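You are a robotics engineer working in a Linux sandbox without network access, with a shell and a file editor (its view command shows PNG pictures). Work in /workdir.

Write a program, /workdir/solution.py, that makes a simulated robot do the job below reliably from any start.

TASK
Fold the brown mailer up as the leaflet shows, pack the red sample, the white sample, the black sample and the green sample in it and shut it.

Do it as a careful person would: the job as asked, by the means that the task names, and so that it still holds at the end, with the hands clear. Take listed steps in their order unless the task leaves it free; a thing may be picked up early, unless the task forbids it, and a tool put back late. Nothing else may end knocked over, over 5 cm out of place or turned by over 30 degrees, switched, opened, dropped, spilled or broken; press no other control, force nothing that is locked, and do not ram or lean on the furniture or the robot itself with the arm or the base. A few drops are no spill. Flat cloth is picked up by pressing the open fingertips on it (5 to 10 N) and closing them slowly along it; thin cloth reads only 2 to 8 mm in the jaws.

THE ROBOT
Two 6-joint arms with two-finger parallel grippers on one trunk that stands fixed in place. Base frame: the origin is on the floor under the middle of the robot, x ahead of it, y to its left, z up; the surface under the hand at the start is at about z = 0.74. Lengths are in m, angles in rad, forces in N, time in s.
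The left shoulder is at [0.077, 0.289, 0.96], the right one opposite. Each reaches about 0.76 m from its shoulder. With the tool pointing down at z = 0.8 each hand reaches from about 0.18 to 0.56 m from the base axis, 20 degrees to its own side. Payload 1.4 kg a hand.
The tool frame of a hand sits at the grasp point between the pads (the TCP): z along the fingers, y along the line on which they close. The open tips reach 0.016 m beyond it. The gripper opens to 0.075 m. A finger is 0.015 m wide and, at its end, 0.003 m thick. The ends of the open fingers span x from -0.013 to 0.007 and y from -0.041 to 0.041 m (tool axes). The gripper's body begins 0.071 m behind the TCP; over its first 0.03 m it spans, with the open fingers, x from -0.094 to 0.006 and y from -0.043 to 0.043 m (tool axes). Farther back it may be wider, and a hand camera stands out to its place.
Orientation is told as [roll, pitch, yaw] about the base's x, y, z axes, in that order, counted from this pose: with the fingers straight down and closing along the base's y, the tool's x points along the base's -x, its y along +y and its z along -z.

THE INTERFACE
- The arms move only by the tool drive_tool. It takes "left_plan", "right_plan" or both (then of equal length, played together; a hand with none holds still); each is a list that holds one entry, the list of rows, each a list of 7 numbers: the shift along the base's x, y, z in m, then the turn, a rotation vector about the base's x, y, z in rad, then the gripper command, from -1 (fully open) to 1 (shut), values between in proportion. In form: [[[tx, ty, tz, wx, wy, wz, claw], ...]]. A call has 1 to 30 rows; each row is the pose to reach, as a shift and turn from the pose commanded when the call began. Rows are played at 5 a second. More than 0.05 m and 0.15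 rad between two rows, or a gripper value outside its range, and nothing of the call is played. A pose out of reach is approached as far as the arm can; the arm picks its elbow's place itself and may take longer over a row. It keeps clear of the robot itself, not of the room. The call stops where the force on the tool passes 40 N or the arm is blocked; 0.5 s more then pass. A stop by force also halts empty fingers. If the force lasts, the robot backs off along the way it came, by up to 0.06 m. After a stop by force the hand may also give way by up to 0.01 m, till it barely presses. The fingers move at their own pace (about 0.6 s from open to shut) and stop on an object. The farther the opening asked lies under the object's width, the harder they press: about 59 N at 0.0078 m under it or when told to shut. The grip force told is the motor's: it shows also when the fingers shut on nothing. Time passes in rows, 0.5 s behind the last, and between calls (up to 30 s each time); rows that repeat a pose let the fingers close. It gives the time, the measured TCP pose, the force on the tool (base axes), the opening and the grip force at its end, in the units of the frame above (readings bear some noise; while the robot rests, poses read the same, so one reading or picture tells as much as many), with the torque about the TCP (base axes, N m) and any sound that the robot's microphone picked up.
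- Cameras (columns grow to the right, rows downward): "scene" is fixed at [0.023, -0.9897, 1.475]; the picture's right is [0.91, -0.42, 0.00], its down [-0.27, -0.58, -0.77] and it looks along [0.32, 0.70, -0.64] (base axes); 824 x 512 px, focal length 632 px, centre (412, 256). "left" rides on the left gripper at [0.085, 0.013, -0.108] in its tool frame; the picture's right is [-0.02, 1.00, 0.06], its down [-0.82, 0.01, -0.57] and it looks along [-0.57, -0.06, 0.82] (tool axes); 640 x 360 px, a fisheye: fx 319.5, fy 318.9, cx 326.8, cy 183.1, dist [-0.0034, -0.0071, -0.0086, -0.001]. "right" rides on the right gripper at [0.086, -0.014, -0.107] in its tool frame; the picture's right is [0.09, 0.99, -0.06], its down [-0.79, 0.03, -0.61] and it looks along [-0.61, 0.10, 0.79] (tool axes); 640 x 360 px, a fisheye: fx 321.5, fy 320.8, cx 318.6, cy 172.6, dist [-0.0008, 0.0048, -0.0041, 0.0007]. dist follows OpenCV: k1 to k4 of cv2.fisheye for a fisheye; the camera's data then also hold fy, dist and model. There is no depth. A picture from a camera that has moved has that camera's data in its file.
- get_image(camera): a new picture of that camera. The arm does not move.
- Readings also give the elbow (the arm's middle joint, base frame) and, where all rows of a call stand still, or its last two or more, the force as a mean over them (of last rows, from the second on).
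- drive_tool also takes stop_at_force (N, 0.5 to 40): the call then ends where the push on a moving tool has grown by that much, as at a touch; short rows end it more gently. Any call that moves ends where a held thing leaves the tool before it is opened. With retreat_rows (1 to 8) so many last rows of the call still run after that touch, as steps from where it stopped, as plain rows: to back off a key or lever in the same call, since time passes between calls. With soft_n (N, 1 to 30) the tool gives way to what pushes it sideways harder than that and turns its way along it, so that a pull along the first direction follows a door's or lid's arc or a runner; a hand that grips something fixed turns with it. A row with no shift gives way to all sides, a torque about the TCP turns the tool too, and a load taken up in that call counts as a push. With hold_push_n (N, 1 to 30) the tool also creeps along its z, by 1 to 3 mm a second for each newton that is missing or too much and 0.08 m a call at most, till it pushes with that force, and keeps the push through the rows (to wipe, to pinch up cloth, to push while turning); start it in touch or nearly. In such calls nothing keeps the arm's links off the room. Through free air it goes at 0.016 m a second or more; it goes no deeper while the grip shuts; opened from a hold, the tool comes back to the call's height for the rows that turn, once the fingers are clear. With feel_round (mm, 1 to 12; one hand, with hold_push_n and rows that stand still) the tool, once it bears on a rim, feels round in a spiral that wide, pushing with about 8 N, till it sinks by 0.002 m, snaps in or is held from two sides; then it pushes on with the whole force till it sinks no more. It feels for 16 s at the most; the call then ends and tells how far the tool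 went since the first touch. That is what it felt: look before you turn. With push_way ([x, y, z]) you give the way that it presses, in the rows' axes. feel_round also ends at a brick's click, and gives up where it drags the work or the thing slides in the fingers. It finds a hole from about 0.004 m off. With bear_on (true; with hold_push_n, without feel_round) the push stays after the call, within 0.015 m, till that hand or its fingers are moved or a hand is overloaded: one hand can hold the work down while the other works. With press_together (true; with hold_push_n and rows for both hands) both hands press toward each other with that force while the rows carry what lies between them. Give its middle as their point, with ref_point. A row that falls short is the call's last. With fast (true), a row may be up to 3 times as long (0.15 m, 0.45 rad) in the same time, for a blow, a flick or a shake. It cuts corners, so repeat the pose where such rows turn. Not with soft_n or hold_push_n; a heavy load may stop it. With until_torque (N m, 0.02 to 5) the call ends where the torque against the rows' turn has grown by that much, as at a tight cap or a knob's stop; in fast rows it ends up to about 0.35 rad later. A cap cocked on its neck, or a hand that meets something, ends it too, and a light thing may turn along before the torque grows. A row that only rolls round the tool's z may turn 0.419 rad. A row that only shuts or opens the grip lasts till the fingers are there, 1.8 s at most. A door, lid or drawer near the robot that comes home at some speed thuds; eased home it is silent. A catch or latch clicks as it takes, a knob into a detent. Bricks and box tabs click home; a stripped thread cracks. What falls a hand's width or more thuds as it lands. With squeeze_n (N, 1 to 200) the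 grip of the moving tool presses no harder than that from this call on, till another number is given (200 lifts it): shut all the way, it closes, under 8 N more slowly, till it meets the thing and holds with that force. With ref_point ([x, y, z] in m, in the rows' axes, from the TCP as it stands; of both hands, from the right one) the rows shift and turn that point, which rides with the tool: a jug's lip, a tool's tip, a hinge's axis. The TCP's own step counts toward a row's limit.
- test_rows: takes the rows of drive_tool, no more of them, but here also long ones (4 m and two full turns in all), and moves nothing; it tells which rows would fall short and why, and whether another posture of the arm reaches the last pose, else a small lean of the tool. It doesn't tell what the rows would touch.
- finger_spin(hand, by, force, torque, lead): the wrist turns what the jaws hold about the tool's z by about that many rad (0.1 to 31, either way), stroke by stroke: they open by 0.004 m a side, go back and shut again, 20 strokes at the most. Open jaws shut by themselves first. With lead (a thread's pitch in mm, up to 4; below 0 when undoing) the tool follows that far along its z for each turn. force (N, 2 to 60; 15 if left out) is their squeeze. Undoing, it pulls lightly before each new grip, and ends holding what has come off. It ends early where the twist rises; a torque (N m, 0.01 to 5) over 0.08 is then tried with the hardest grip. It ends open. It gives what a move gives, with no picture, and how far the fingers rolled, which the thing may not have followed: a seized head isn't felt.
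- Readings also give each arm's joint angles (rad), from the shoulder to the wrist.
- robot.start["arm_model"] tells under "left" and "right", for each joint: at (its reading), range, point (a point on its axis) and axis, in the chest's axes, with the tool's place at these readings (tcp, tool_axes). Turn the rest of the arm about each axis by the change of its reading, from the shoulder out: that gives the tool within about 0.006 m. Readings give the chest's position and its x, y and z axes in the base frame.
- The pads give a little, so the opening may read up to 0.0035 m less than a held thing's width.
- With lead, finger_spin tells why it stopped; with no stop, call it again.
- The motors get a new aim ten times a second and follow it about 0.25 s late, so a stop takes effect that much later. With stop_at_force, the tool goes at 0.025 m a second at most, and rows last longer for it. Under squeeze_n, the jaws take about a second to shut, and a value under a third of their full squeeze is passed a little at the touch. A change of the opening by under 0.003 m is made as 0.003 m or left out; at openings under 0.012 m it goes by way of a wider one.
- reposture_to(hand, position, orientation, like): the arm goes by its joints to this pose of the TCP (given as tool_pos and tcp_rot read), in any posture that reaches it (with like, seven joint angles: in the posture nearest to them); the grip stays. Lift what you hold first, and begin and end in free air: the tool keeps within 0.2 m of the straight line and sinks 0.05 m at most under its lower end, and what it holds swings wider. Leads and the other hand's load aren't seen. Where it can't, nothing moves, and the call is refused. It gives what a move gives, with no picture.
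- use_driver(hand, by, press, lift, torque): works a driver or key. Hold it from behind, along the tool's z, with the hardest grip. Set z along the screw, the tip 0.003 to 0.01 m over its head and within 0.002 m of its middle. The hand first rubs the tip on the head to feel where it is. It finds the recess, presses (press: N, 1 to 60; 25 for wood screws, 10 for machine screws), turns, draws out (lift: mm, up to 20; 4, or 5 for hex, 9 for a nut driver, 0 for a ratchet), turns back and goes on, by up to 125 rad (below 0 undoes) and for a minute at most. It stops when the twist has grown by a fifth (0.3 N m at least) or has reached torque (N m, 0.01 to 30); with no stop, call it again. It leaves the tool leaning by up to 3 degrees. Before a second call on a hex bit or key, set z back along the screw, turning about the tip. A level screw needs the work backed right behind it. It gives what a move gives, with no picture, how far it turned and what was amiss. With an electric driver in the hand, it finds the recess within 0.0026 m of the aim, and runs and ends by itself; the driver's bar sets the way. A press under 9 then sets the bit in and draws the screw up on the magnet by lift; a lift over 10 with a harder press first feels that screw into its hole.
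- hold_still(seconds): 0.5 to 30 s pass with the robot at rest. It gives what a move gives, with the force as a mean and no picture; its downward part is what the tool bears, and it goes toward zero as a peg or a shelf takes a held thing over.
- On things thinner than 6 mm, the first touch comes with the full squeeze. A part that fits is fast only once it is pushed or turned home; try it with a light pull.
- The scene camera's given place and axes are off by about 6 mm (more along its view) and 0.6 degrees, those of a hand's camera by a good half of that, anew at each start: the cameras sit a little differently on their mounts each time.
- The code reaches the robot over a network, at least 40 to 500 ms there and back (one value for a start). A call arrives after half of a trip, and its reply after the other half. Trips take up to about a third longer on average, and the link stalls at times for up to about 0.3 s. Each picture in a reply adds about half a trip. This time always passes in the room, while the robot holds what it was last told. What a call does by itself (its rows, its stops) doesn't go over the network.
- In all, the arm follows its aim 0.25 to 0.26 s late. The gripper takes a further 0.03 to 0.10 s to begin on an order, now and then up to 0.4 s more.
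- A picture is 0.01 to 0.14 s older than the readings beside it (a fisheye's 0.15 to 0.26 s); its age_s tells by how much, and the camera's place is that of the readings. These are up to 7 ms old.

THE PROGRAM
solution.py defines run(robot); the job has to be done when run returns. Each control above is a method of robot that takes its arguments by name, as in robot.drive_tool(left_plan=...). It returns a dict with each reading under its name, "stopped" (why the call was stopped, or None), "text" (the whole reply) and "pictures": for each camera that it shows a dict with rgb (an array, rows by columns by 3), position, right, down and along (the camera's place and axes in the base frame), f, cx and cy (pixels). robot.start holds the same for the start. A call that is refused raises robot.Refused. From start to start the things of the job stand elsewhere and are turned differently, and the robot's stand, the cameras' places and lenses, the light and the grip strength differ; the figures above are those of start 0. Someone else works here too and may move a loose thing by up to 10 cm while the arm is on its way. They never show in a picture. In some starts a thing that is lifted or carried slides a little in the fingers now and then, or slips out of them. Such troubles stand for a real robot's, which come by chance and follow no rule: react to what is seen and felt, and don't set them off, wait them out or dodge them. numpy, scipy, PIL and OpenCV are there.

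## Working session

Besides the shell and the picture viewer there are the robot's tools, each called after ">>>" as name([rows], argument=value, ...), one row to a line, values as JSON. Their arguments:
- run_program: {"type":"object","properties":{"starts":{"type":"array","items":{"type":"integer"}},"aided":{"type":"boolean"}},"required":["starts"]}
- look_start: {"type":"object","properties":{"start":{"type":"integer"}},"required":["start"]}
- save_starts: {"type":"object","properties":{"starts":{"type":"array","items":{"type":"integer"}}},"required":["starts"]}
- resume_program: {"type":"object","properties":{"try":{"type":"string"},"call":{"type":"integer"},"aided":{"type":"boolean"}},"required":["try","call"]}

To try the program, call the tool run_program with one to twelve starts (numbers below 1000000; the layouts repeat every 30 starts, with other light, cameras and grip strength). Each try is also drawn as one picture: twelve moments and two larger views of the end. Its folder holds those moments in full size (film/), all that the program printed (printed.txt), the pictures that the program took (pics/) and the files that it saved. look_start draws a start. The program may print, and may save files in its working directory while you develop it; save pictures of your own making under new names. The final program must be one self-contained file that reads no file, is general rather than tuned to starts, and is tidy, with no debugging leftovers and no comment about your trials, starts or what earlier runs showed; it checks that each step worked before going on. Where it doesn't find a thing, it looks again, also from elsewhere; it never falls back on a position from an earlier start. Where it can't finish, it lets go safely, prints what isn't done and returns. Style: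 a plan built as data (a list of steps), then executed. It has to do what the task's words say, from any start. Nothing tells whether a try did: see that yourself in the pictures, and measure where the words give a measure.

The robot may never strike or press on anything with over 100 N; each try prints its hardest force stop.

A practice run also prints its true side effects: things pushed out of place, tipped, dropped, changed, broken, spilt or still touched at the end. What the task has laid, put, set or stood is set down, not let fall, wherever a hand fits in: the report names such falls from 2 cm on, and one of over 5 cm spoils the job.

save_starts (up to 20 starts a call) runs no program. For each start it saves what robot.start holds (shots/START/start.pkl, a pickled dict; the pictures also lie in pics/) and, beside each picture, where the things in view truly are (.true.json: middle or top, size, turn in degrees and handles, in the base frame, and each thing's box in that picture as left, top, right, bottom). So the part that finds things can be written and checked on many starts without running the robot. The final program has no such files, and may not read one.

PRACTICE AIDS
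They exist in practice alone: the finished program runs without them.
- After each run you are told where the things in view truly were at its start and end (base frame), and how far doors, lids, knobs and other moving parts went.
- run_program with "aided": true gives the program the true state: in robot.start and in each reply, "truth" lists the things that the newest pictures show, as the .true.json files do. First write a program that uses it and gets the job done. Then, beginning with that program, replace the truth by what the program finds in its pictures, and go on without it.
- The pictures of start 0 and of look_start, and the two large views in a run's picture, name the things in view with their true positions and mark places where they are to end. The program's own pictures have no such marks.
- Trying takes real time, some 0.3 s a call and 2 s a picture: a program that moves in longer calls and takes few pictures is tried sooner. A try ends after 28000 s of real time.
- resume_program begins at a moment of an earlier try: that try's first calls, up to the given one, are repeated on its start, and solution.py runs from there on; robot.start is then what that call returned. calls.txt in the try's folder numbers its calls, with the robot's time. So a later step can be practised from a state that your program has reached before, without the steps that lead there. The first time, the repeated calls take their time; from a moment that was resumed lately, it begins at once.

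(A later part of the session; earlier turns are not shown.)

```bash
cd /workdir && cat src/30_eyes.py
```

```text
# ---------------------------------------------------------------- pictures


class View:
    """One picture. Its camera's true pose, and with it the robot's outline, are filled in by Eyes."""

    def __init__(self, camera, picture, joints, gaps):
        self.camera, self.joints, self.gaps = camera, joints, gaps
        self.rgb = cv2.GaussianBlur(np.float32(picture["rgb"]), (0, 0), 0.8) + 4
        self.focal = np.array([picture["f"], picture.get("fy") or picture["f"]])
        self.centre = np.array([picture["cx"], picture["cy"]])
        self.fisheye = picture["dist"] if picture.get("model") == "fisheye" else None
        self.pose = shift(*np.multiply(picture["position"], 1000))
        left, _, right = np.linalg.svd(np.transpose([picture["right"], picture["down"], picture["along"]]))
        self.pose[:3, :3] = left @ right
        self.mount = inv(links(camera, joints[camera])[-1]) @ self.pose if camera in SIDE else self.pose
        self.slack = np.zeros(6)
        self.clear = self.tint = self.brown = self.card = None

    def pixels(self, local):
        """Where points, given in the camera's own frame, fall in the picture."""
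        if self.fisheye is None:
            return self.centre + self.focal * local[..., :2] / np.maximum(local[..., 2:], 1)
        radius = np.hypot(local[..., :1], local[..., 1:2]) + 1e-9
        angle = np.minimum(np.arctan2(radius, local[..., 2:]), 1.4)
        bent = angle * np.polyval([*self.fisheye[::-1], 1], angle ** 2)
        return self.centre + self.focal * local[..., :2] * (bent / radius)

    def project(self, points):
        return self.pixels(carry(inv(self.pose), points))

    def read(self, image, points):
        """The image's values at these points of the room, 0 outside the picture."""
        where = np.float32(self.project(points))
        return cv2.remap(image, where if where.ndim == 3 else where[None], None, cv2.INTER_LINEAR)

    def hide(self, balls):
        """Mark what the robot covers, and the dark corners of a fisheye."""
        clear = np.ones(self.rgb.shape[:2], np.uint8)
        if self.fisheye is not None:
            clear = cv2.circle(0 * clear, np.int32(self.centre).tolist(), int(0.96 * self.focal[0]), 1, -1)
        ring = np.arange(0, 360, 30)[:, None]
        for middle, radius in zip(carry(inv(self.pose), balls[:, :3]), balls[:, 3]):
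            if middle[2] > 0 and norm(middle) > 1.05 * radius:
                axes = np.linalg.svd(middle[None])[2] * radius / np.sqrt(1 - radius ** 2 / (middle @ middle))
                cv2.fillPoly(clear, [np.int32(self.pixels(middle + cos(ring) * axes[1] + sin(ring) * axes[2]))], 0)
        self.clear = np.float32(clear)

    def balance(self, white):
        """Express the colours against the table's: brightness, warmth and greenness, all as logarithms."""
        red, green, blue = np.moveaxis(np.log(self.rgb / np.float32(white)), -1, 0)
        self.tint = np.dstack([green, red - blue, green - (red + blue) / 2])
        self.brown = ramp(red - blue, 0.09, 0.25) * self.clear
        self.card = 2 * self.brown - self.clear

    def silhouette(self, mailer, folds, names=PANELS):
        mask = np.zeros(self.rgb.shape[:2], np.uint8)
        for name, pose in panel_poses(folds).items():
            for face in (-CARD / 2, CARD / 2) if name in names else ():
                outline = self.project(carry(mailer @ pose @ shift(z=face), EDGES[name][0]))
                cv2.fillPoly(mask, [np.int32(np.clip(outline, -3000, 3000) * 8)], 1, shift=3)
        return np.float32(mask)

    def outline(self, mailer, folds, names):
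        """The points of these panels that bound the mailer in the picture, and the outward way at each."""
        points, ways = [], []
        for name, pose in panel_poses(folds).items():
            if name in names:
                edge, way, corner = EDGES[name]
                points.append([carry(pose @ shift(z=face), edge[corner > 3]) for face in (-CARD / 2, CARD / 2)])
                ways.append(way[corner > 3] @ pose[:3, :3].T)
        points, ways = np.tile(np.concatenate(points, 1), (1, 2, 1)), np.vstack(ways)
        spots = self.project(carry(mailer, points))
        along = self.project(carry(mailer, points[0] + np.r_[ways, -ways])) - spots[0]
        outward = along[:, ::-1] * (1, -1) / (norm(along, axis=1, keepdims=True) + 1e-9)
        outer = ((spots * outward).sum(-1).argmax(0), np.arange(len(outward)))
        points, spots = points[outer], spots[outer]
        covered = profile(self.silhouette(mailer, folds), spots, outward, [-4, -2, 2, 3.5, 5]) > 0.5
        keep = (covered == (True, True, False, False, False)).all(1)
        return points[keep], spots[keep], outward[keep]

    def card_edges(self, spots, outward, span):
        """How far outward of each spot the card ends, in pixels, and whether it ends within the span."""
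        steps = np.arange(-span - 5, span + 5.1, 0.5)
        blue, warmth, clear = (profile(image, spots, outward, steps)
                               for image in (self.rgb[..., 2], self.tint[..., 1], self.clear))
        inner, outer = np.s_[:, 2:-18], np.s_[:, 18:-2]
        slope = blue[:, 11:-9] - blue[:, 9:-11]
        likely = (warmth[inner] - warmth[outer] > 0.15) & (blue[outer] > 1.2 * blue[inner])
        strength = slope * likely * (clear[inner] * clear[outer] > 0.9)
        rows, peak = np.arange(len(spots)), 1 + strength[:, 1:-1].argmax(1)
        before, at, after = (slope[rows, peak + step] for step in (-1, 0, 1))
        fine = np.clip(0.25 * (before - after) / np.minimum(before - 2 * at + after, -1e-6), -0.5, 0.5)
        return steps[10 + peak] + fine, (strength[rows, peak] > 2.5) & (at >= np.maximum(before, after))


def profile(image, spots, ways, steps):
    """The image's values along a line through each spot."""
    where = spots[:, None] + ways[:, None] * np.asarray(steps)[:, None]
    return ndimage.map_coordinates(image, [where[..., 1], where[..., 0]], order=1)


def slopes(function, values, which):
    """The derivatives of a function by some of its values."""
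    steps, base = 0.01 * np.eye(len(values)), function(values)
    result = np.zeros((len(base), len(values)))
    for index in which:
        result[:, index] = (function(values + steps[index]) - base) / 0.01
    return result


def fingertip(brightness, guess):
    """The pixel at which the dark finger near this guess ends."""
    corner = np.int32(guess) - (25, 22)
    patch = brightness[corner[1]:corner[1] + 50, corner[0]:corner[0] + 50]
    patch = cv2.resize(patch, None, fx=4, fy=4, interpolation=cv2.INTER_CUBIC)
    level = (np.percentile(patch[-30:], 15) + np.percentile(patch[:40], 30)) / 2
    for _ in range(2):
        blobs = ndimage.label(patch < level)[0]
        rows, columns = np.nonzero(blobs == 1 + np.bincount(blobs[-1], minlength=2)[1:].argmax())
        end = rows < rows.min() + 12
        column, row = columns[end].mean(), rows[end].mean() - 6.5
        level = ndimage.map_coordinates(patch, [[row - 15, row + 23], [column] * 2], order=1, mode="nearest").mean()
    return corner + (np.array([column, row]) + 0.5) / 4 - 0.5


class Eyes:
    """Keeps the mailer's place and the errors of the arms and cameras fitted to the pictures.

    The flat blank serves as the gauge. Each arm has 24 errors: the offsets and the gains of its
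    joints, and a shift and turn each of its base and of its camera.
    """
    PART = {"left": np.arange(24), "right": np.arange(24, 48), "scene": np.arange(48, 54)}
    SPOT, HEIGHT = np.arange(54, 57), 57

    def __init__(self):
        arm = np.diag([0.5] * 3 + [2.3] * 3 + [0.7] * 6 + [3] * 3 + [0.5, 0.5, 0.3] + [4] * 3 + [0.35] * 3)
        arm[12:14, 3:6] += 2.3 * np.array([(4.3, 0, 0), (0, 1.6, -0.75)])  # wrist offsets turn the tips more than move them
        spread = block_diag(arm, arm, np.diag([6, 6, 15, 0.6, 0.6, 0.6, 50, 50, 20, 10]))
        self.doubt = spread @ spread.T
        self.state = np.r_[np.zeros(57), 742]
        self.white = {}

    @property
    def spot(self):
        return self.state[self.SPOT]

    @property
    def table(self):
        return self.state[self.HEIGHT] - CARD / 2

    def mailer(self, state=None):
        x, y, yaw, z = (self.state if state is None else state)[-4:]
        return shift(x, y, z) @ turn(z=yaw)

    def tool(self, hand, joints, state=None):
        """Where the tool truly is when the joints read like this."""
        offsets, gains, base, _ = (self.state if state is None else state)[self.PART[hand]].reshape(4, 6)
        joints = joints + offsets + gains / 100 * (joints - JOINT_MIDDLE)
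        return arm_base(hand) @ nudge(base) @ inv(arm_base(hand)) @ links(hand, joints)[-1]

    def joints(self, hand, pose):
        """How the joints read when the tool truly has this pose, and what they have to spare."""
        offsets, gains, base, _ = self.state[self.PART[hand]].reshape(4, 6)
        joints, spare = joints_for(hand, arm_base(hand) @ inv(arm_base(hand) @ nudge(base)) @ pose)
        return joints - offsets - gains / 100 * (joints - JOINT_MIDDLE), spare

    def camera(self, view, state):
        on_mount = view.mount @ nudge(state[self.PART[view.camera][-6:]])
        return self.tool(view.camera, view.joints[view.camera], state) @ on_mount if view.camera in SIDE else on_mount

    def develop(self, views):
        """Give the views their true poses, mask the robot and take the colour cast out."""
        for view in views:
            view.pose = self.camera(view, self.state) @ nudge(view.slack)
            balls = {hand: arm_balls(hand, self.tool(hand, view.joints[hand]), view.gaps[hand]) for hand in SIDE}
            view.hide(np.vstack([some[:-2] if hand == view.camera else some + (0, 0, 0, 8)
                                 for hand, some in balls.items()]))
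        top = grid(np.arange(320, 680, 8), np.arange(-500, 500, 8), [self.table])
        for camera in {view.camera for view in views} - set(self.white):
            seen = np.vstack([view.read(view.rgb, top)[view.read(view.clear, top) > 0.99]
                              for view in views if view.camera == camera])
            self.white[camera] = np.median(seen[seen[:, 2] >= np.percentile(seen[:, 2], 75)], 0)
        for view in views:
            view.balance(self.white[view.camera])

    def fit_mounts(self, views):
        """Correct the place of each hand's camera by where it sees its own open fingertips."""
        for hand in SIDE:
            own = [view for view in views if view.camera == hand]
            view, mount = own[0], self.PART[hand][-6:]
            tips = [(7.5, side * (np.mean([each.gaps[hand] for each in own]) / 2 + 1.5), 15) for side in (1, -1)]

            def expected(state):
                return view.pixels(carry(inv(view.mount @ nudge(state[mount])), tips)).ravel()

            brightness = np.median([each.rgb.max(2) for each in own], 0)
            seen = np.ravel([fingertip(brightness, guess) for guess in expected(self.state).reshape(2, 2)])
            start = self.state.copy()
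            for _ in range(3):
                slope = slopes(expected, self.state, mount)
                gain = self.doubt @ slope.T @ inv(slope @ self.doubt @ slope.T + 0.6 ** 2 * np.eye(4))
                self.state = start + gain @ (seen - expected(self.state) + slope @ (self.state - start))
            self.doubt -= gain @ slope @ self.doubt

    def seek(self, views, folds, spots, step):
        """The spot, near one of these, where the mailer's shape best matches the brown in the views."""
        inside, outside = card_points(folds, 33), grid(np.arange(-180, 370, 26), np.arange(-286, 287, 26), [0])
        away = cKDTree(card_points(folds, 8)[:, :2]).query(outside[:, :2])[0]
        outside = outside[(away > 12) & (away < 45)]

        def score(some):
            on, off = (lay_out(some, points + (0, 0, self.table)) for points in (inside, outside))
            return sum(view.read(view.card, on).sum(1) - view.read(view.brown, off).sum(1) for view in views)

        return climb(score, spots, step, 4)

    def fit(self, views, folds, names=PANELS, spans=(16, 10, 6, 4, 3), learn=False):
        """Fit the mailer's outline to the views; with learn, fit the errors of the arms as well.

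        Returns the share of the outline in view that was found where it should be.
        """
        free = np.arange(len(self.state)) if learn else self.SPOT
        start, doubt = self.state.copy(), self.doubt.copy()
        doubt[self.SPOT, self.SPOT] += np.square([30, 30, 10])
        looseness = np.diag(1 / np.square([1.2, 1.2, 1.2, 0.25, 0.25, 0.25]))
        for span in spans:
            weight = inv(doubt)
            pull = weight @ (start - self.state)
            terms, hits, wanted = [], 0, 0
            for view in views:
                view.pose = self.camera(view, self.state) @ nudge(view.slack)
                points, spots, outward = view.outline(self.mailer(), folds, names)
                miss, found = view.card_edges(spots, outward, span)
                local = carry(inv(view.pose) @ self.mailer(), points)
                by_camera = slopes(lambda six: (view.pixels(carry(inv(nudge(six)), local)) * outward).sum(1),
                                   np.zeros(6), range(6))
                back = inv(self.camera(view, self.state)) @ self.mailer()
                by_state = slopes(lambda state: change(np.eye(4), back @ inv(self.mailer(state)) @ self.camera(view, state)),
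                                  self.state, np.intersect1d(free, [*self.PART[view.camera], *self.SPOT, self.HEIGHT]))
                trust = by_camera.T * found / ((span / 4) ** 2 + miss ** 2)
                stiff = trust @ by_camera
                push = trust @ miss + stiff @ view.slack
                give = inv(stiff + looseness * (1 if view.camera in SIDE else 400))
                weight += by_state.T @ (stiff - stiff @ give @ stiff) @ by_state
                pull += by_state.T @ (push - stiff @ give @ push)
                terms.append((give @ push, give @ stiff @ by_state))
                hits += np.sum(found & (abs(miss) < 1.5))
                wanted += np.sum(profile(view.clear, spots, outward, [-4, 4]).min(1) > 0.9)
            step = np.zeros(len(start))
            step[free] = solve(weight[np.ix_(free, free)], pull[free])
            self.state += step
            for view, (slack, relief) in zip(views, terms):
                view.slack = slack - relief @ step
        share = hits / max(wanted, 60)
        if learn and share > 0.6:
            self.doubt = inv(weight)
        elif learn:
            self.state = start
        self.develop(views)
        return share

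    def gauge(self, views, folds, name, angles):
        """The one of these angles of a crease that best matches the views, or else is nearest to the one in folds."""
        def match(angle):
            shapes = (view.silhouette(self.mailer(), {**folds, name: angle}) for view in views)
            return sum(np.vdot(shape, view.card) for shape, view in zip(shapes, views)) - 4 * abs(angle - folds[name])

        return max(angles, key=match)
```

```bash
cd /workdir && cat src/35_table.py src/40_hands.py
```

```text
# ---------------------------------------------------------------- things on the table


def paint(view, colour):
    """How much each pixel looks like the top of this sample, from 0 to 1."""
    light, warmth, green = np.moveaxis(view.tint, -1, 0)
    grey = ramp(warmth, 0.25, 0.1) * ramp(abs(green), 0.12, 0.07)
    dark = ramp(light - cv2.blur(cv2.dilate(light, np.ones((45, 45))), (25, 25)), -0.3, -0.55)
    like = {"red": ramp(warmth - 2 * green, 0.45, 0.7) * ramp(green, -0.02, -0.06),
            "green": ramp(green, 0.07, 0.14),
            "black": grey * np.maximum(dark * ramp(light, -0.25, -0.5), ramp(light, -0.7, -1)),
            "white": grey * (1 - dark) * ramp(light, -1, -0.7)}[colour]
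    return like * view.clear


def find_sample(views, colour, floor, spots, step):
    """The spot, near one of these, where a sample of this colour lies, and how well it matches (0 to 1).

    A sample has a painted top with a groove along it, and brown sides.
    """
    rim, along, corner = (part[::2] for part in trace(SAMPLE[:2] / 2 * [(1, 1), (1, -1), (-1, -1), (-1, 1)]))
    rim, outward = rim[corner > 3] + (0, 0, floor), np.cross((0, 0, 1), along[corner > 3])
    up = np.array([0, 0, SAMPLE[2]])
    top = np.vstack([rim - 1.5 * outward, grid((-20, 0, 20), (-11, 11), [floor])]) + up
    shape = (top[abs(top[:, 1]) > 3], grid(np.linspace(-29, 29, 8), [0], [floor]) + up,
             rim + 0.2 * up, rim + 0.85 * up, rim + 2 * outward + up, rim + 4 * outward)
    looks = []
    for view in views:
        like = paint(view, colour)
        line = view.tint[..., 0] * (-1 if colour == "white" else 1)
        line = cv2.morphologyEx(line, cv2.MORPH_TOPHAT, np.ones((9, 9)))
        line = ramp(line, 0.03, 0.1) * line / (cv2.dilate(line, np.ones((5, 5))) + 1e-6) * view.clear
        line = np.maximum(line, 0.5 * ramp(cv2.GaussianBlur(line, (0, 0), 3), 0.05, 0.3))
        looks.append((view, like, line, view.brown * (1 - like),
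                      view.clear - (view.brown if colour == "white" else like)))

    def score(some):
        face, groove, low, high, beyond, before = (lay_out(some, points) for points in shape)
        normals = lay_out(some * (0, 0, 1), outward)
        total, seen = np.full((5, len(some)), 0.01), np.full((5, len(some)), 0.05)
        for view, like, line, side, unlike in looks:
            rays = view.pose[:3, 3] - high
            distance = norm(rays, axis=-1)
            shown = ramp((rays * normals).sum(-1) / distance, 0.08, 0.4)
            clear = view.read(view.clear, high)
            sides = (view.read(side, low) + view.read(side, high)) / 2
            parts = ((view.read(like, face), clear), (view.read(unlike, beyond), clear),
                     (sides * shown + 0.015 * clear, clear * (shown + 0.025)),
                     (view.read(view.brown, before) * shown, clear * shown),
                     (view.read(line, groove), view.read(view.clear, groove)))
            sharpness = (view.focal[0] / distance[:, 0]) ** 2
            total += sharpness * [found.mean(1) for found, _ in parts]
            seen += sharpness * [could.mean(1) for _, could in parts]
        face, beyond, sides, before, groove = np.minimum(total / seen, 1)
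        return face * (0.1 + 0.9 * beyond) * (0.2 + 0.8 * sides) * (1 - 0.7 * before) * (0.15 + 0.85 * groove)

    return climb(score, spots, step, 7)


def find_packed(views, colour, floor, spots):
    """As find_sample, for a sample on the brown floor of the box: only its paint tells it."""
    top = grid(np.linspace(-28, 28, 8), (-18, -12, -6, 6, 12, 18), [floor + SAMPLE[2]])
    likes = [paint(view, colour) for view in views]

    def score(some):
        points = lay_out(some, top)
        return (sum(view.read(like, points) for view, like in zip(views, likes))
                / (0.1 + sum(view.read(view.clear, points) for view in views))).mean(1)

    return climb(score, spots, (5, 5, 12), 4)


class Table:
    """A map of the table top: how far each place is from its near edge and from anything in the way."""
    CELL, X, Y = 5, np.arange(60, 1000, 5), np.arange(-800, 801, 5)

    def __init__(self, views, mailer, samples):
        """The mailer and the samples, which can be moved, do not count as being in the way."""
        height = mailer[2, 3] - CARD / 2
        cells = grid(self.X, self.Y, [height]).reshape(len(self.X), len(self.Y), 3)
        x, y = cells[..., 0], cells[..., 1]
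        boxes = lay_out(samples, grid((-0.5, 0.5), (-0.5, 0.5), (0, 1)) * (SAMPLE + (10, 10, 2)) + (0, 0, height))
        bare, seen = 0.05, 0.05
        for view in views:
            light, warmth, green = np.moveaxis(cv2.GaussianBlur(view.tint, (0, 0), 1), -1, 0)
            plain = (np.hypot(*np.gradient(light)) < 0.022) & (abs(warmth) < 0.24) & (abs(green) < 0.08) & (light > -0.9)
            shown = cv2.erode(view.clear, np.ones((25, 25)))
            for corners in view.project(boxes):
                cv2.fillConvexPoly(shown, cv2.convexHull(np.int32(corners)), 0)
            rays = view.pose[:3, 3] - cells
            weight = view.read(cv2.erode(shown, np.ones((5, 5))), cells) * view.focal[0] * rays[..., 2] / (rays ** 2).sum(-1)
            bare, seen = bare + weight * view.read(np.float32(plain), cells), seen + weight
        loose = np.vstack([carry(mailer, card_points({}, 8)), *sample_points(samples)])
        away = cKDTree(loose[:, :2]).query(cells[..., :2], distance_upper_bound=50)[0]
        bare, covered = bare / seen, away < 26

        def edges(slope):
            """On lines of this slope: how sharply the bare top ends, and where, toward the robot and toward the wall."""
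            use = ~covered & (abs(y) < 500)
            line = np.int32(np.clip((x - slope * y - self.X[0])[use] / self.CELL, 0, len(self.X) - 1))
            level = (np.bincount(line, bare[use], len(self.X)) + 1) / (np.bincount(line, None, len(self.X)) + 1)
            wide = ndimage.uniform_filter1d(level, 9)
            near = (np.roll(wide, -7) ** 4 - level) * (self.X < 380)
            far = (np.roll(wide, 7) - level) * (self.X > self.X[near.argmax()] + 530)
            return near.max() + far.max(), slope, self.X[near.argmax()], self.X[far.argmax()]

        _, self.slope, self.near, far = max(map(edges, np.arange(-0.2, 0.2, 0.005)))
        depth = x - self.slope * y
        fringe = (depth < self.near + 25) | ((x < 250) & (abs(y) < 420))  # the edge, and the robot's own shadow
        blobs = ndimage.label((ndimage.uniform_filter(bare, 2) < 0.5) & ~covered & ~fringe)[0]
        free = ((blobs == 0) | (np.bincount(blobs.ravel())[blobs] < 30)) & (depth < far)
        patches = ndimage.label(ndimage.distance_transform_edt(free & (depth > self.near)) > 5)[0]
        top = patches == np.bincount(patches[(away < 8) & (patches > 0)]).argmax()
        free &= (ndimage.distance_transform_edt(~top) <= 6) | fringe
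        self.distances = ndimage.distance_transform_edt(free) * self.CELL
        self.bare = bare

    def room(self, points):
        where = (np.moveaxis(points[..., :2] - (self.X[0], self.Y[0]), -1, 0)) / self.CELL
        return ndimage.map_coordinates(self.distances, where, order=1, mode="nearest")

    def inset(self, points):
        return points[..., 0] - self.slope * points[..., 1] - self.near


def sample_points(spots, height=0):
    return lay_out(spots, grid(np.linspace(-0.5, 0.5, 7), np.linspace(-0.5, 0.5, 5), [0]) * SAMPLE + (0, 0, height))


# ---------------------------------------------------------------- moving the hands

Aim = namedtuple("Aim", "pose gap wrench")


class Trouble(Exception):
    """A step has not gone as it should."""


def need(condition, otherwise):
    if not condition:
        raise Trouble(otherwise)


def tilt(inward=0, forward=0, spin=0):
    """An attitude of the hand, counted from fingers down; the fingers then point inward and forward."""
    return turn(y=-forward) @ turn(x=-inward) @ turn(z=spin)


def aim(place, attitude=np.eye(4), gap=0, point=TIP, force=(0, 0, 0), torque=(0, 0, 0), contact=None):
    """The hand with this point of it at the place, exerting a force there (or at contact) and a torque."""
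    pose = shift(*place) @ attitude @ DOWN @ shift(*np.negative(point))
    lever = pose[:3, :3] @ (contact or point)
    return Aim(pose, gap, np.r_[force, np.cross(lever, force) + torque])


def placed(frame, goal, side=1):
    """An aim, given in this frame and mirrored if side is -1, in the room."""
    mirror = np.diag([1, side, 1, 1])
    axes = (frame @ mirror)[:3, :3]
    return Aim(frame @ mirror @ goal.pose @ mirror, goal.gap, np.r_[axes @ goal.wrench[:3], side * axes @ goal.wrench[3:]])


def blend(first, second, share):
    return Aim(between(first.pose, second.pose, share), *(a + (b - a) * share for a, b in zip(first[1:], second[1:])))


def strides(first, second, longest, widest):
    step = change(first, second)
    return max(norm(step[:3]) / longest, norm(step[3:]) / widest)


class Hands:
    """Moves the tools to their true aims. The joints are springs, so a force is made by aiming beyond."""

    def __init__(self, robot, eyes):
        self.robot, self.eyes, self.reading = robot, eyes, robot.start
        self.sent, self.aims, self.drift, self.heard = {}, {}, {}, ""
        for hand in SIDE:
            self.start_afresh(hand, self.gap(hand))

    def gap(self, hand):
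        return 1000 * self.reading[f"{hand}_opening"]

    def joints(self, hand):
        roll, pitch, yaw = np.degrees(self.reading[f"{hand}_tcp_rot"])
        place = np.multiply(self.reading[f"{hand}_tool_pos"], 1000)
        return joints_for(hand, shift(*place) @ turn(z=yaw) @ turn(y=pitch) @ turn(x=roll) @ DOWN)[0]

    def pose(self, hand):
        return self.eyes.tool(hand, self.joints(hand))

    def shortfall(self, hand):
        return carry(self.aims[hand].pose, TIP) - carry(self.pose(hand), TIP)

    def start_afresh(self, hand, gap):
        """Command the pose that the hand has, so that the pose from which the next rows count is known."""
        with suppress(self.robot.Refused):
            self.robot.reposture_to(hand=hand, position=list(self.reading[f"{hand}_tool_pos"]),
                                    orientation=list(self.reading[f"{hand}_tcp_rot"]),
                                    like=list(self.reading[f"{hand}_joint angles"]))
        self.sent[hand] = links(hand, self.joints(hand))[-1]
        self.aims[hand] = Aim(self.pose(hand), gap, np.zeros(6))
        self.drift[hand] = self.joints(hand), np.zeros(6)

    def view(self, camera):
        picture = self.robot.get_image(camera=camera)["pictures"][camera]
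        return View(camera, picture, {hand: self.joints(hand) for hand in SIDE}, {hand: self.gap(hand) for hand in SIDE})

    def swing(self, hand, goal, start=None):
        """The way to an aim on which all joints turn evenly."""
        start = start or self.aims[hand]
        first, last = (self.eyes.joints(hand, end.pose)[0] for end in (start, goal))
        count = int(strides(start.pose, goal.pose, 80, 13) + abs(last - first)[5] / 60) + 1
        return [blend(start, goal, share)._replace(pose=self.eyes.tool(hand, first + (last - first) * share))
                for share in np.arange(1, count) / count] + [goal]

    def move(self, paths, speed=150, wait=0, **options):
        """Lead each hand along its list of aims, in step with the other, then wait for so many seconds."""
        rows = [{hand: self.aims[hand] for hand in paths}]
        for index in range(max(map(len, paths.values()))):
            legs = {hand: (rows[-1][hand], path[min(index, len(path) - 1)]) for hand, path in paths.items()}
            count = int(np.ceil(max(max(strides(a.pose, b.pose, speed / 5, 7.5), abs(b.gap - a.gap) / 25,
                                        norm(b.wrench[:3] - a.wrench[:3]) / 6, 1) for a, b in legs.values()) - 1e-6))
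            rows += [{hand: blend(*leg, (row + 1) / count) for hand, leg in legs.items()} for row in range(count)]
        rows = rows[1:] + rows[-1:] * round(5 * wait)
        self.heard = ""
        while rows:
            rows = self.play(rows, options)

    def command(self, hand, goal):
        """The pose to ask for: beyond the aim by what the friction and the wanted force take up."""
        joints = self.eyes.joints(hand, goal.pose)[0]
        before, way = self.drift[hand]
        way = np.clip(way + 2 * (joints - before), -1, 1)
        self.drift[hand] = joints, way
        joints = joints + way * JOINT_LAG + joint_torques(hand, joints, goal.wrench) / JOINT_STIFFNESS
        pose = links(hand, np.clip(joints, *JOINT_RANGE))[-1]
        return shift(x=max(0, -before_trunk(arm_balls(hand, pose, goal.gap)))) @ pose

    def play(self, rows, options):
        """Send the rows, and return those that are left if the robot breaks off."""
        orders, last = [], self.sent
        for index, row in enumerate(rows):
            poses = {hand: self.command(hand, goal) for hand, goal in row.items()}
            count = 1 + int(max(strides(last[hand], poses[hand], 49, 8.4) for hand in row))
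            orders += [(index, {hand: between(last[hand], poses[hand], (part + 1) / count) for hand in row})
                       for part in range(count)]
            last = poses
        for first in range(0, len(orders), 30):
            batch = orders[first:first + 30]
            plans = {f"{hand}_plan": [[self.order(hand, poses[hand], rows[index][hand].gap) for index, poses in batch]]
                     for hand in rows[0]}
            self.reading = self.robot.drive_tool(**plans, **options)
            text, stopped = self.reading["text"], self.reading["stopped"]
            self.heard += "".join(re.findall(r"heard:.*", text))
            if stopped or "out of reach" in text:
                number = re.search(r"row (\d+)", stopped or text)
                index = batch[min(int(number[1]), len(batch)) - 1 if number else 0][0]
                return self.take_up(rows[index:], stopped)
            self.sent.update(batch[-1][1])
            self.aims.update(rows[batch[-1][0]])
        return []

    def take_up(self, rows, stopped):
        """The rows to go on with after a finger has lost touch, or after a jolt while pressing."""
        holding = {hand: goal for hand, goal in self.aims.items() if hand not in rows[0]}
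        for hand, goal in {**(holding if stopped else {}), **rows[0]}.items():
            self.start_afresh(hand, goal.gap)
        need(stopped, "a pose was out of reach")
        rows = [{**holding, **row} for row in rows]
        if "left the tool" not in stopped:
            hand = "left" if "left hand" in stopped else "right"
            need("force" in stopped and norm(rows[0][hand].wrench[:3]) > 3, stopped)
            rows = [{**row, hand: row[hand]._replace(wrench=0.75 * row[hand].wrench)} for row in rows]
        return [{**self.aims, **holding}] * 2 + rows

    def order(self, hand, pose, gap):
        step = change(self.sent[hand], pose)
        return np.r_[step[:3] / 1000, np.radians(step[3:]), np.clip(1 - 2 * gap / WIDEST, -1, 1)].tolist()
```

```bash
cd /workdir && cat src/50_job.py src/55_carry.py
```

```text
# ---------------------------------------------------------------- the job and what is known about it

CAMERAS = ("left", "right", "scene")
HOME = aim((260, 270, 930), gap=WIDEST)
LOOKOUT = aim((-70, 125, 170), tilt(0, 8, -10), WIDEST)
SURVEY = [aim(place, tilt(*attitude), WIDEST) for place, attitude in (
    ((250, 300, 970), (0, 0, 0)), ((260, 100, 970), (0, 0, 0)), ((400, 170, 950), (0, 0, 60)),
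    ((350, 150, 880), (40, 0, 85)), ((330, 100, 860), (25, 0, 0)), ((380, 200, 940), (0, 0, -80)))]
SEARCH = [HOME, aim((400, 260, 920), tilt(0, 10, 30), WIDEST), aim((330, 200, 930), tilt(0, 15, -40), WIDEST)]
CLOSE_UPS = [aim(place, tilt(*attitude), WIDEST) for place, attitude in (
    ((-20, 160, 70), (45, 5, 0)), ((20, 130, 110), (55, 0, 88)), ((-70, 130, 60), (0, 0, 0)),
    ((0, 130, 50), (-10, 27, 0)), ((-10, 170, 130), (25, 5, -75)))]
ANYWHERE = grid(np.arange(170, 760, 14), np.arange(-640, 641, 14), np.arange(0, 180, 45))


class Job:
    def __init__(self, robot):
        self.eyes = Eyes()
        self.hands = Hands(robot, self.eyes)
        self.folds = dict.fromkeys(PANELS, 0)
        self.samples, self.packed = {}, {}
        self.table = self.route = self.berth = None

    def go(self, hand, path, other=None, **options):
        """Lead a hand along aims in the mailer's frame, and the other hand along other if that is given."""
        paths = {hand: path, OTHER[hand]: other}
        self.hands.move({hand: [placed(self.eyes.mailer(), goal, SIDE[hand]) for goal in path]
                         for hand, path in paths.items() if path}, **options)

    def visit(self, goal, frame=None, hands=SIDE):
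        """Swing the hands through free air to an aim in a frame, the mailer's unless one is given."""
        frame = self.eyes.mailer() if frame is None else frame
        pressing = {hand: self.hands.aims[hand] for hand in hands if self.hands.aims[hand].wrench.any()}
        if pressing:
            self.hands.move({hand: [Aim(shift(z=rise) @ goal.pose, goal.gap, np.zeros(6)) for rise in (0, 5, 15, 60)]
                             for hand, goal in pressing.items()})
        self.hands.move({hand: self.hands.swing(hand, placed(frame, goal, SIDE[hand])) for hand in hands}, 220, 0.2)

    def look(self, cameras=CAMERAS):
        views = [self.hands.view(camera) for camera in cameras]
        self.eyes.develop(views)
        return views

    def locate(self, views, panels=PANELS):
        """Bring the mailer's place up to date by the outline of these panels."""
        before = self.eyes.spot
        share = self.eyes.fit(views, self.folds, panels)
        if share < 0.55:
            first = self.eyes.spot
            for view in views:
                view.slack = np.zeros(6)
            self.eyes.develop(views)
            around = before + grid(np.arange(-120, 121, 20), np.arange(-120, 121, 20), np.arange(-40, 41, 10))
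            self.eyes.state[Eyes.SPOT] = self.eyes.seek(views, self.folds, around, (10, 10, 5))[0]
            again = self.eyes.fit(views, self.folds, panels, (30, 20, 12, 8, 5, 3, 3))
            if again < max(share, 0.3):
                self.eyes.state[Eyes.SPOT] = first if share > 0.3 else before
            need(max(share, again) > 0.3, "the mailer was not seen")

    def gauge(self, views, name, low, high, step=4):
        self.folds[name] = self.eyes.gauge(views, self.folds, name, range(low, high + 1, step))
        return self.folds[name]

    def spy(self, views, colour, spots):
        """Note where a sample lies on the table, if the views show it near one of the spots."""
        spot, match = find_sample(views, colour, self.eyes.table, spots, (6, 6, 18))
        self.samples.pop(colour, None)
        if match > (0.28 if colour == "white" else 0.12):
            self.samples[colour] = spot
        return colour in self.samples

    def holds_card(self, hand, name):
        need(0.7 < self.hands.gap(hand) < 6, f"the {name} is not in the fingers")

    def let_go(self):
        """Stop pressing, open, draw the fingers out and go to the lookout, as far as each of that can be done."""
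        slack = {hand: Aim(self.hands.pose(hand), goal.gap, np.zeros(6)) for hand, goal in self.hands.aims.items()}
        loose = {hand: goal._replace(gap=max(goal.gap, min(self.hands.gap(hand) + 30, WIDEST)))
                 for hand, goal in slack.items()}
        with suppress(Trouble):
            self.hands.move({hand: [slack[hand]] + [loose[hand]] * 3 for hand in SIDE}, squeeze_n=200)
        for hand, goal in loose.items():
            poses = [goal.pose @ shift(z=-back) for back in (0, 20, 50, 80, 110)]
            poses = [goal.pose] + [pose for pose in poses if self.eyes.joints(hand, pose)[1] > 1]
            poses.append(shift(z=max(self.eyes.table + 130 - poses[-1][2, 3], 0)) @ poses[-1])
            with suppress(Trouble):
                self.hands.move({hand: [goal._replace(pose=pose) for pose in poses]}, 100)
        for hand in SIDE:
            with suppress(Trouble):
                self.visit(LOOKOUT, hands=[hand])


# ---------------------------------------------------------------- finding things


def survey(job):
    """Find the flat blank and the samples, learn the arms' errors and map the table."""
    eyes, views = job.eyes, []
    for goal in SURVEY:
        job.visit(goal, np.eye(4))
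        views += [job.hands.view(camera) for camera in (SIDE if views else CAMERAS)]
    eyes.fit_mounts(views)
    eyes.develop(views)
    places = np.arange(220, 620, 30), np.arange(-300, 301, 30)
    guesses = [eyes.seek(views, {}, grid(*places, np.arange(yaw, yaw + 60, 15)), (15, 15, 7))
               for yaw in range(-150, 180, 60)]
    for spot, _ in sorted(guesses, key=lambda guess: -guess[1]):
        eyes.state[Eyes.SPOT] = *spot[:2], wrap(spot[2])
        if eyes.fit(views, {}, spans=(40, 30, 20, 12, 8, 5, 3, 3), learn=True) > 0.6:
            break
    else:
        raise Trouble("the flat mailer was not seen")
    for colour in COLOURS:
        job.spy(views, colour, ANYWHERE)
    take_stock(job)
    job.table = Table(views, eyes.mailer(), list(job.samples.values()))


def take_stock(job):
    """Look all over the table, from one place after another, for the samples whose place is not known."""
    views = []
    missing = [colour for colour in COLOURS if colour not in {**job.samples, **job.packed}]
    for goal in SEARCH:
        if missing:
            job.visit(goal, np.eye(4))
            views += job.look()
            missing = [colour for colour in missing if not job.spy(views, colour, ANYWHERE)]
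    need(not missing, f"the {' and the '.join(missing)} sample cannot be seen")


# ---------------------------------------------------------------- carrying samples

SQUEEZE, HOVER = 15, 55
Grip = namedtuple("Grip", "hand twist lean ahead", defaults=[0])
SLOTS = [(x, side * 42, lean, ahead) for x, lean, ahead in ((29, 38, -8), (-21, 22, 0)) for side in (1, -1)]
DOORSTEP = (0, 215)


def on_sample(job, spot, grip, rise=0, gap=WIDEST, press=0):
    frame = shift(*spot[:2], job.eyes.table) @ turn(z=spot[2] + grip.twist)
    return placed(frame, aim((grip.ahead, 0, 6 + rise), tilt(0, grip.lean), gap, force=(0, 0, -press)))


def clearance(job, hand, path, things):
    """About how many mm the arm has to spare along a path; things is a tree of points to keep off."""
    least = np.inf
    for goal in path:
        balls = arm_balls(hand, goal.pose, goal.gap)
        middles, radii = balls[:, :3], balls[:, 3]
        height = middles[:, 2] - radii - job.eyes.table
        clutter = np.maximum(job.table.room(middles) - radii - 10 + height / 7, height - 275) / 2
        least = min(least, 3 * (job.eyes.joints(hand, goal.pose)[1] - 2), before_trunk(balls) - 5, clutter.min(),
                    height[radii > 12].min() - 8, (things.query(middles)[0] - radii).min() - 2)
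    return least


def plan_carry(job, colour, targets):
    """A grip on the sample and the first of the target spots to which it can be carried."""
    spot = job.samples[colour]
    others = [sample_points(place, job.eyes.table + SAMPLE[2])[0] for name, place in job.samples.items() if name != colour]
    card = carry(job.eyes.mailer(), card_points(job.folds, 10))
    things = cKDTree(np.vstack([card[card[:, 2] > job.eyes.table + 5], np.zeros((1, 3)), *others]))
    hand = "left" if spot[1] > job.berth[1] else "right"
    options = []
    for twist, cost in ((0, 0), (90, 15), (14, 20), (-14, 20), (27, 35), (-27, 35)):
        for grip in (Grip(hand, twist + half, lean) for half in (0, 180) for lean in (0, 15, -15, 30, 42)):
            room = clearance(job, hand, [on_sample(job, spot, grip, rise) for rise in (0, HOVER)], things)
            if room > 0:
                room = min(room, clearance(job, hand, way_to(job, on_sample(job, spot, grip, HOVER), hand), things))
                options.append((cost + abs(grip.lean) / 2 + abs(wrap(spot[2] + grip.twist)) / 15 - min(room, 25), room, grip))
    for _, room, grip in sorted(options):
        for target in targets if room > 0 else ():
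            start, end, down, up = (on_sample(job, *at) for at in (
                (spot, grip, 28), (target, grip, 28), (target, grip), (target, grip, HOVER)))
            if clearance(job, hand, [down], things) > 5 and clearance(
                    job, hand, way_to(job, up, hand) + level(job.hands.swing(hand, end, start)), things) > 0:
                return grip, target
    raise Trouble(f"no way to take the {colour} sample")


def way_to(job, goal, hand):
    """From the hand's home to an aim low over the table, coming down only at the end."""
    above = goal._replace(pose=shift(-15, 0, 45) @ goal.pose)
    home = placed(np.eye(4), HOME, SIDE[hand])
    return [home, *job.hands.swing(hand, above, home), goal]


def level(path):
    return [goal._replace(pose=shift(z=path[-1].pose[2, 3] - goal.pose[2, 3]) @ goal.pose) for goal in path]


def take(job, colour, grip):
    """From hovering over the sample, look at it closely and grip it."""
    before = job.samples[colour]
    near = before + grid(np.arange(-24, 25, 12), np.arange(-24, 25, 12), (-30, 0, 30))
    need(job.spy(job.look([grip.hand]), colour, near), f"the {colour} sample is no longer there")
    spot = job.samples[colour]
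    need(norm(spot[:2] - before[:2]) < 15 and abs(spot[2] - before[2]) < 15, f"the {colour} sample has moved")
    del job.samples[colour]
    job.hands.move({grip.hand: [on_sample(job, spot, grip, rise) for rise in (30, 18, 9, 3, 0)]}, wait=0.2)
    job.hands.move({grip.hand: [on_sample(job, spot, grip, gap=0)]}, wait=0.8, squeeze_n=SQUEEZE)
    still_held(job, colour, grip)
    return spot


def still_held(job, colour, grip):
    width = SAMPLE[0 if grip.twist % 180 == 90 else 1]
    need(abs(job.hands.gap(grip.hand) - width) < 6, f"the {colour} sample is not in the fingers")


def put(job, spot, grip, height, gap, rise):
    """Set the held sample down, open to the gap and rise."""
    at = partial(on_sample, job, spot, grip)
    job.hands.move({grip.hand: [at(height + 8, 0), at(height + 3, 0), at(height, 0, 1.5)]}, 80, 0.2)
    job.hands.move({grip.hand: [at(height, gap)] * 4 + [at(height + 20, gap), at(rise, gap)]}, 80)


def move_sample(job, colour, targets):
    """Carry a sample low over the table to the first target spot that can be reached."""
    grip, target = plan_carry(job, colour, targets)
    hand = grip.hand
    job.visit(HOME, np.eye(4))
    job.hands.move({hand: way_to(job, on_sample(job, job.samples[colour], grip, HOVER), hand)}, 200, 0.2)
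    spot = take(job, colour, grip)
    start, end = on_sample(job, spot, grip, 28, 0), on_sample(job, target, grip, 28, 0)
    job.hands.move({hand: [start] + level(job.hands.swing(hand, end, start))})
    still_held(job, colour, grip)
    put(job, target, grip, 0, WIDEST, HOVER)
    seen = job.spy(job.look([hand]), colour, target + grid((-12, 0, 12), (-12, 0, 12), [wrap(grip.twist, 90)]))
    job.hands.move({hand: way_to(job, on_sample(job, target, grip, HOVER), hand)[::-1]}, 200, squeeze_n=200)
    need(seen, f"the {colour} sample is not where it was put")


def in_room(spot, x, y, yaw):
    """A spot given in the frame of another spot, in the room."""
    return np.r_[lay_out(spot, [(x, y, 0)])[0, 0, :2], spot[2] + yaw]


def pack(job, colour):
    """Lay the sample square beside the box, take it by its ends and set it into a free corner."""
    if colour not in job.samples and is_packed(job, colour):
        return
    take_stock(job)
    hand = "left" if job.samples[colour][1] > job.berth[1] else "right"
    doorstep = in_room(job.eyes.spot, DOORSTEP[0], SIDE[hand] * DOORSTEP[1], 90)
    for _ in range(3):
        off = job.samples[colour] - doorstep
        if norm(off[:2]) < 15 and abs(wrap(off[2], 180)) < 12:
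            break
        move_sample(job, colour, [doorstep + (0, 0, yaw) for yaw in (0, 180, 45, 225, 135, 315, 90, 270)])
    else:
        raise Trouble(f"the {colour} sample does not lie ready")
    job.visit(LOOKOUT)
    job.locate(job.look(), BODY)
    taken = np.array([(0, 0, 0), *job.packed.values()])

    def worth(slot):
        return min(norm(taken[:, :2] - in_room(job.eyes.spot, *slot[:2], 0)[:2], axis=1).min(), 42), slot[1] * SIDE[hand]

    x, y, lean, ahead = max(SLOTS, key=worth)
    slot, grip = in_room(job.eyes.spot, x, y, 90), Grip(hand, -90, lean, ahead)
    job.samples[colour][2] = slot[2] + wrap(job.samples[colour][2] - slot[2], 180)
    job.visit(HOME, np.eye(4))
    job.hands.move({hand: way_to(job, on_sample(job, job.samples[colour], grip, HOVER), hand)}, 200, 0.2)
    spot = take(job, colour, grip)
    gate = in_room(job.eyes.spot, x - 15, SIDE[hand] * DOORSTEP[1], 90)
    job.hands.move({hand: [on_sample(job, spot, grip, 25, 0), on_sample(job, gate, grip, 82, 0)]})
    still_held(job, colour, grip)
    job.hands.move({hand: [on_sample(job, in_room(job.eyes.spot, x - 10, y, 90), grip, 82, 0),
                           on_sample(job, slot, grip, 45, 0)]}, 120)
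    still_held(job, colour, grip)
    put(job, slot, grip, CARD, 69, 45)
    job.hands.move({hand: [on_sample(job, in_room(job.eyes.spot, x - 15, y, 90), grip, 110, 69)]}, squeeze_n=200)


def is_packed(job, colour):
    job.visit(LOOKOUT)
    views = job.look()
    job.locate(views, BODY)
    spots = np.array([in_room(job.eyes.spot, *spot) for spot in grid(range(-42, 43, 12), range(-72, 73, 12), range(0, 180, 30))])
    spot, match = find_packed(views[:2], colour, job.eyes.table + CARD, spots)
    if match > 0.3:
        job.packed[colour] = spot
        job.samples.pop(colour, None)
    return colour in job.packed
```

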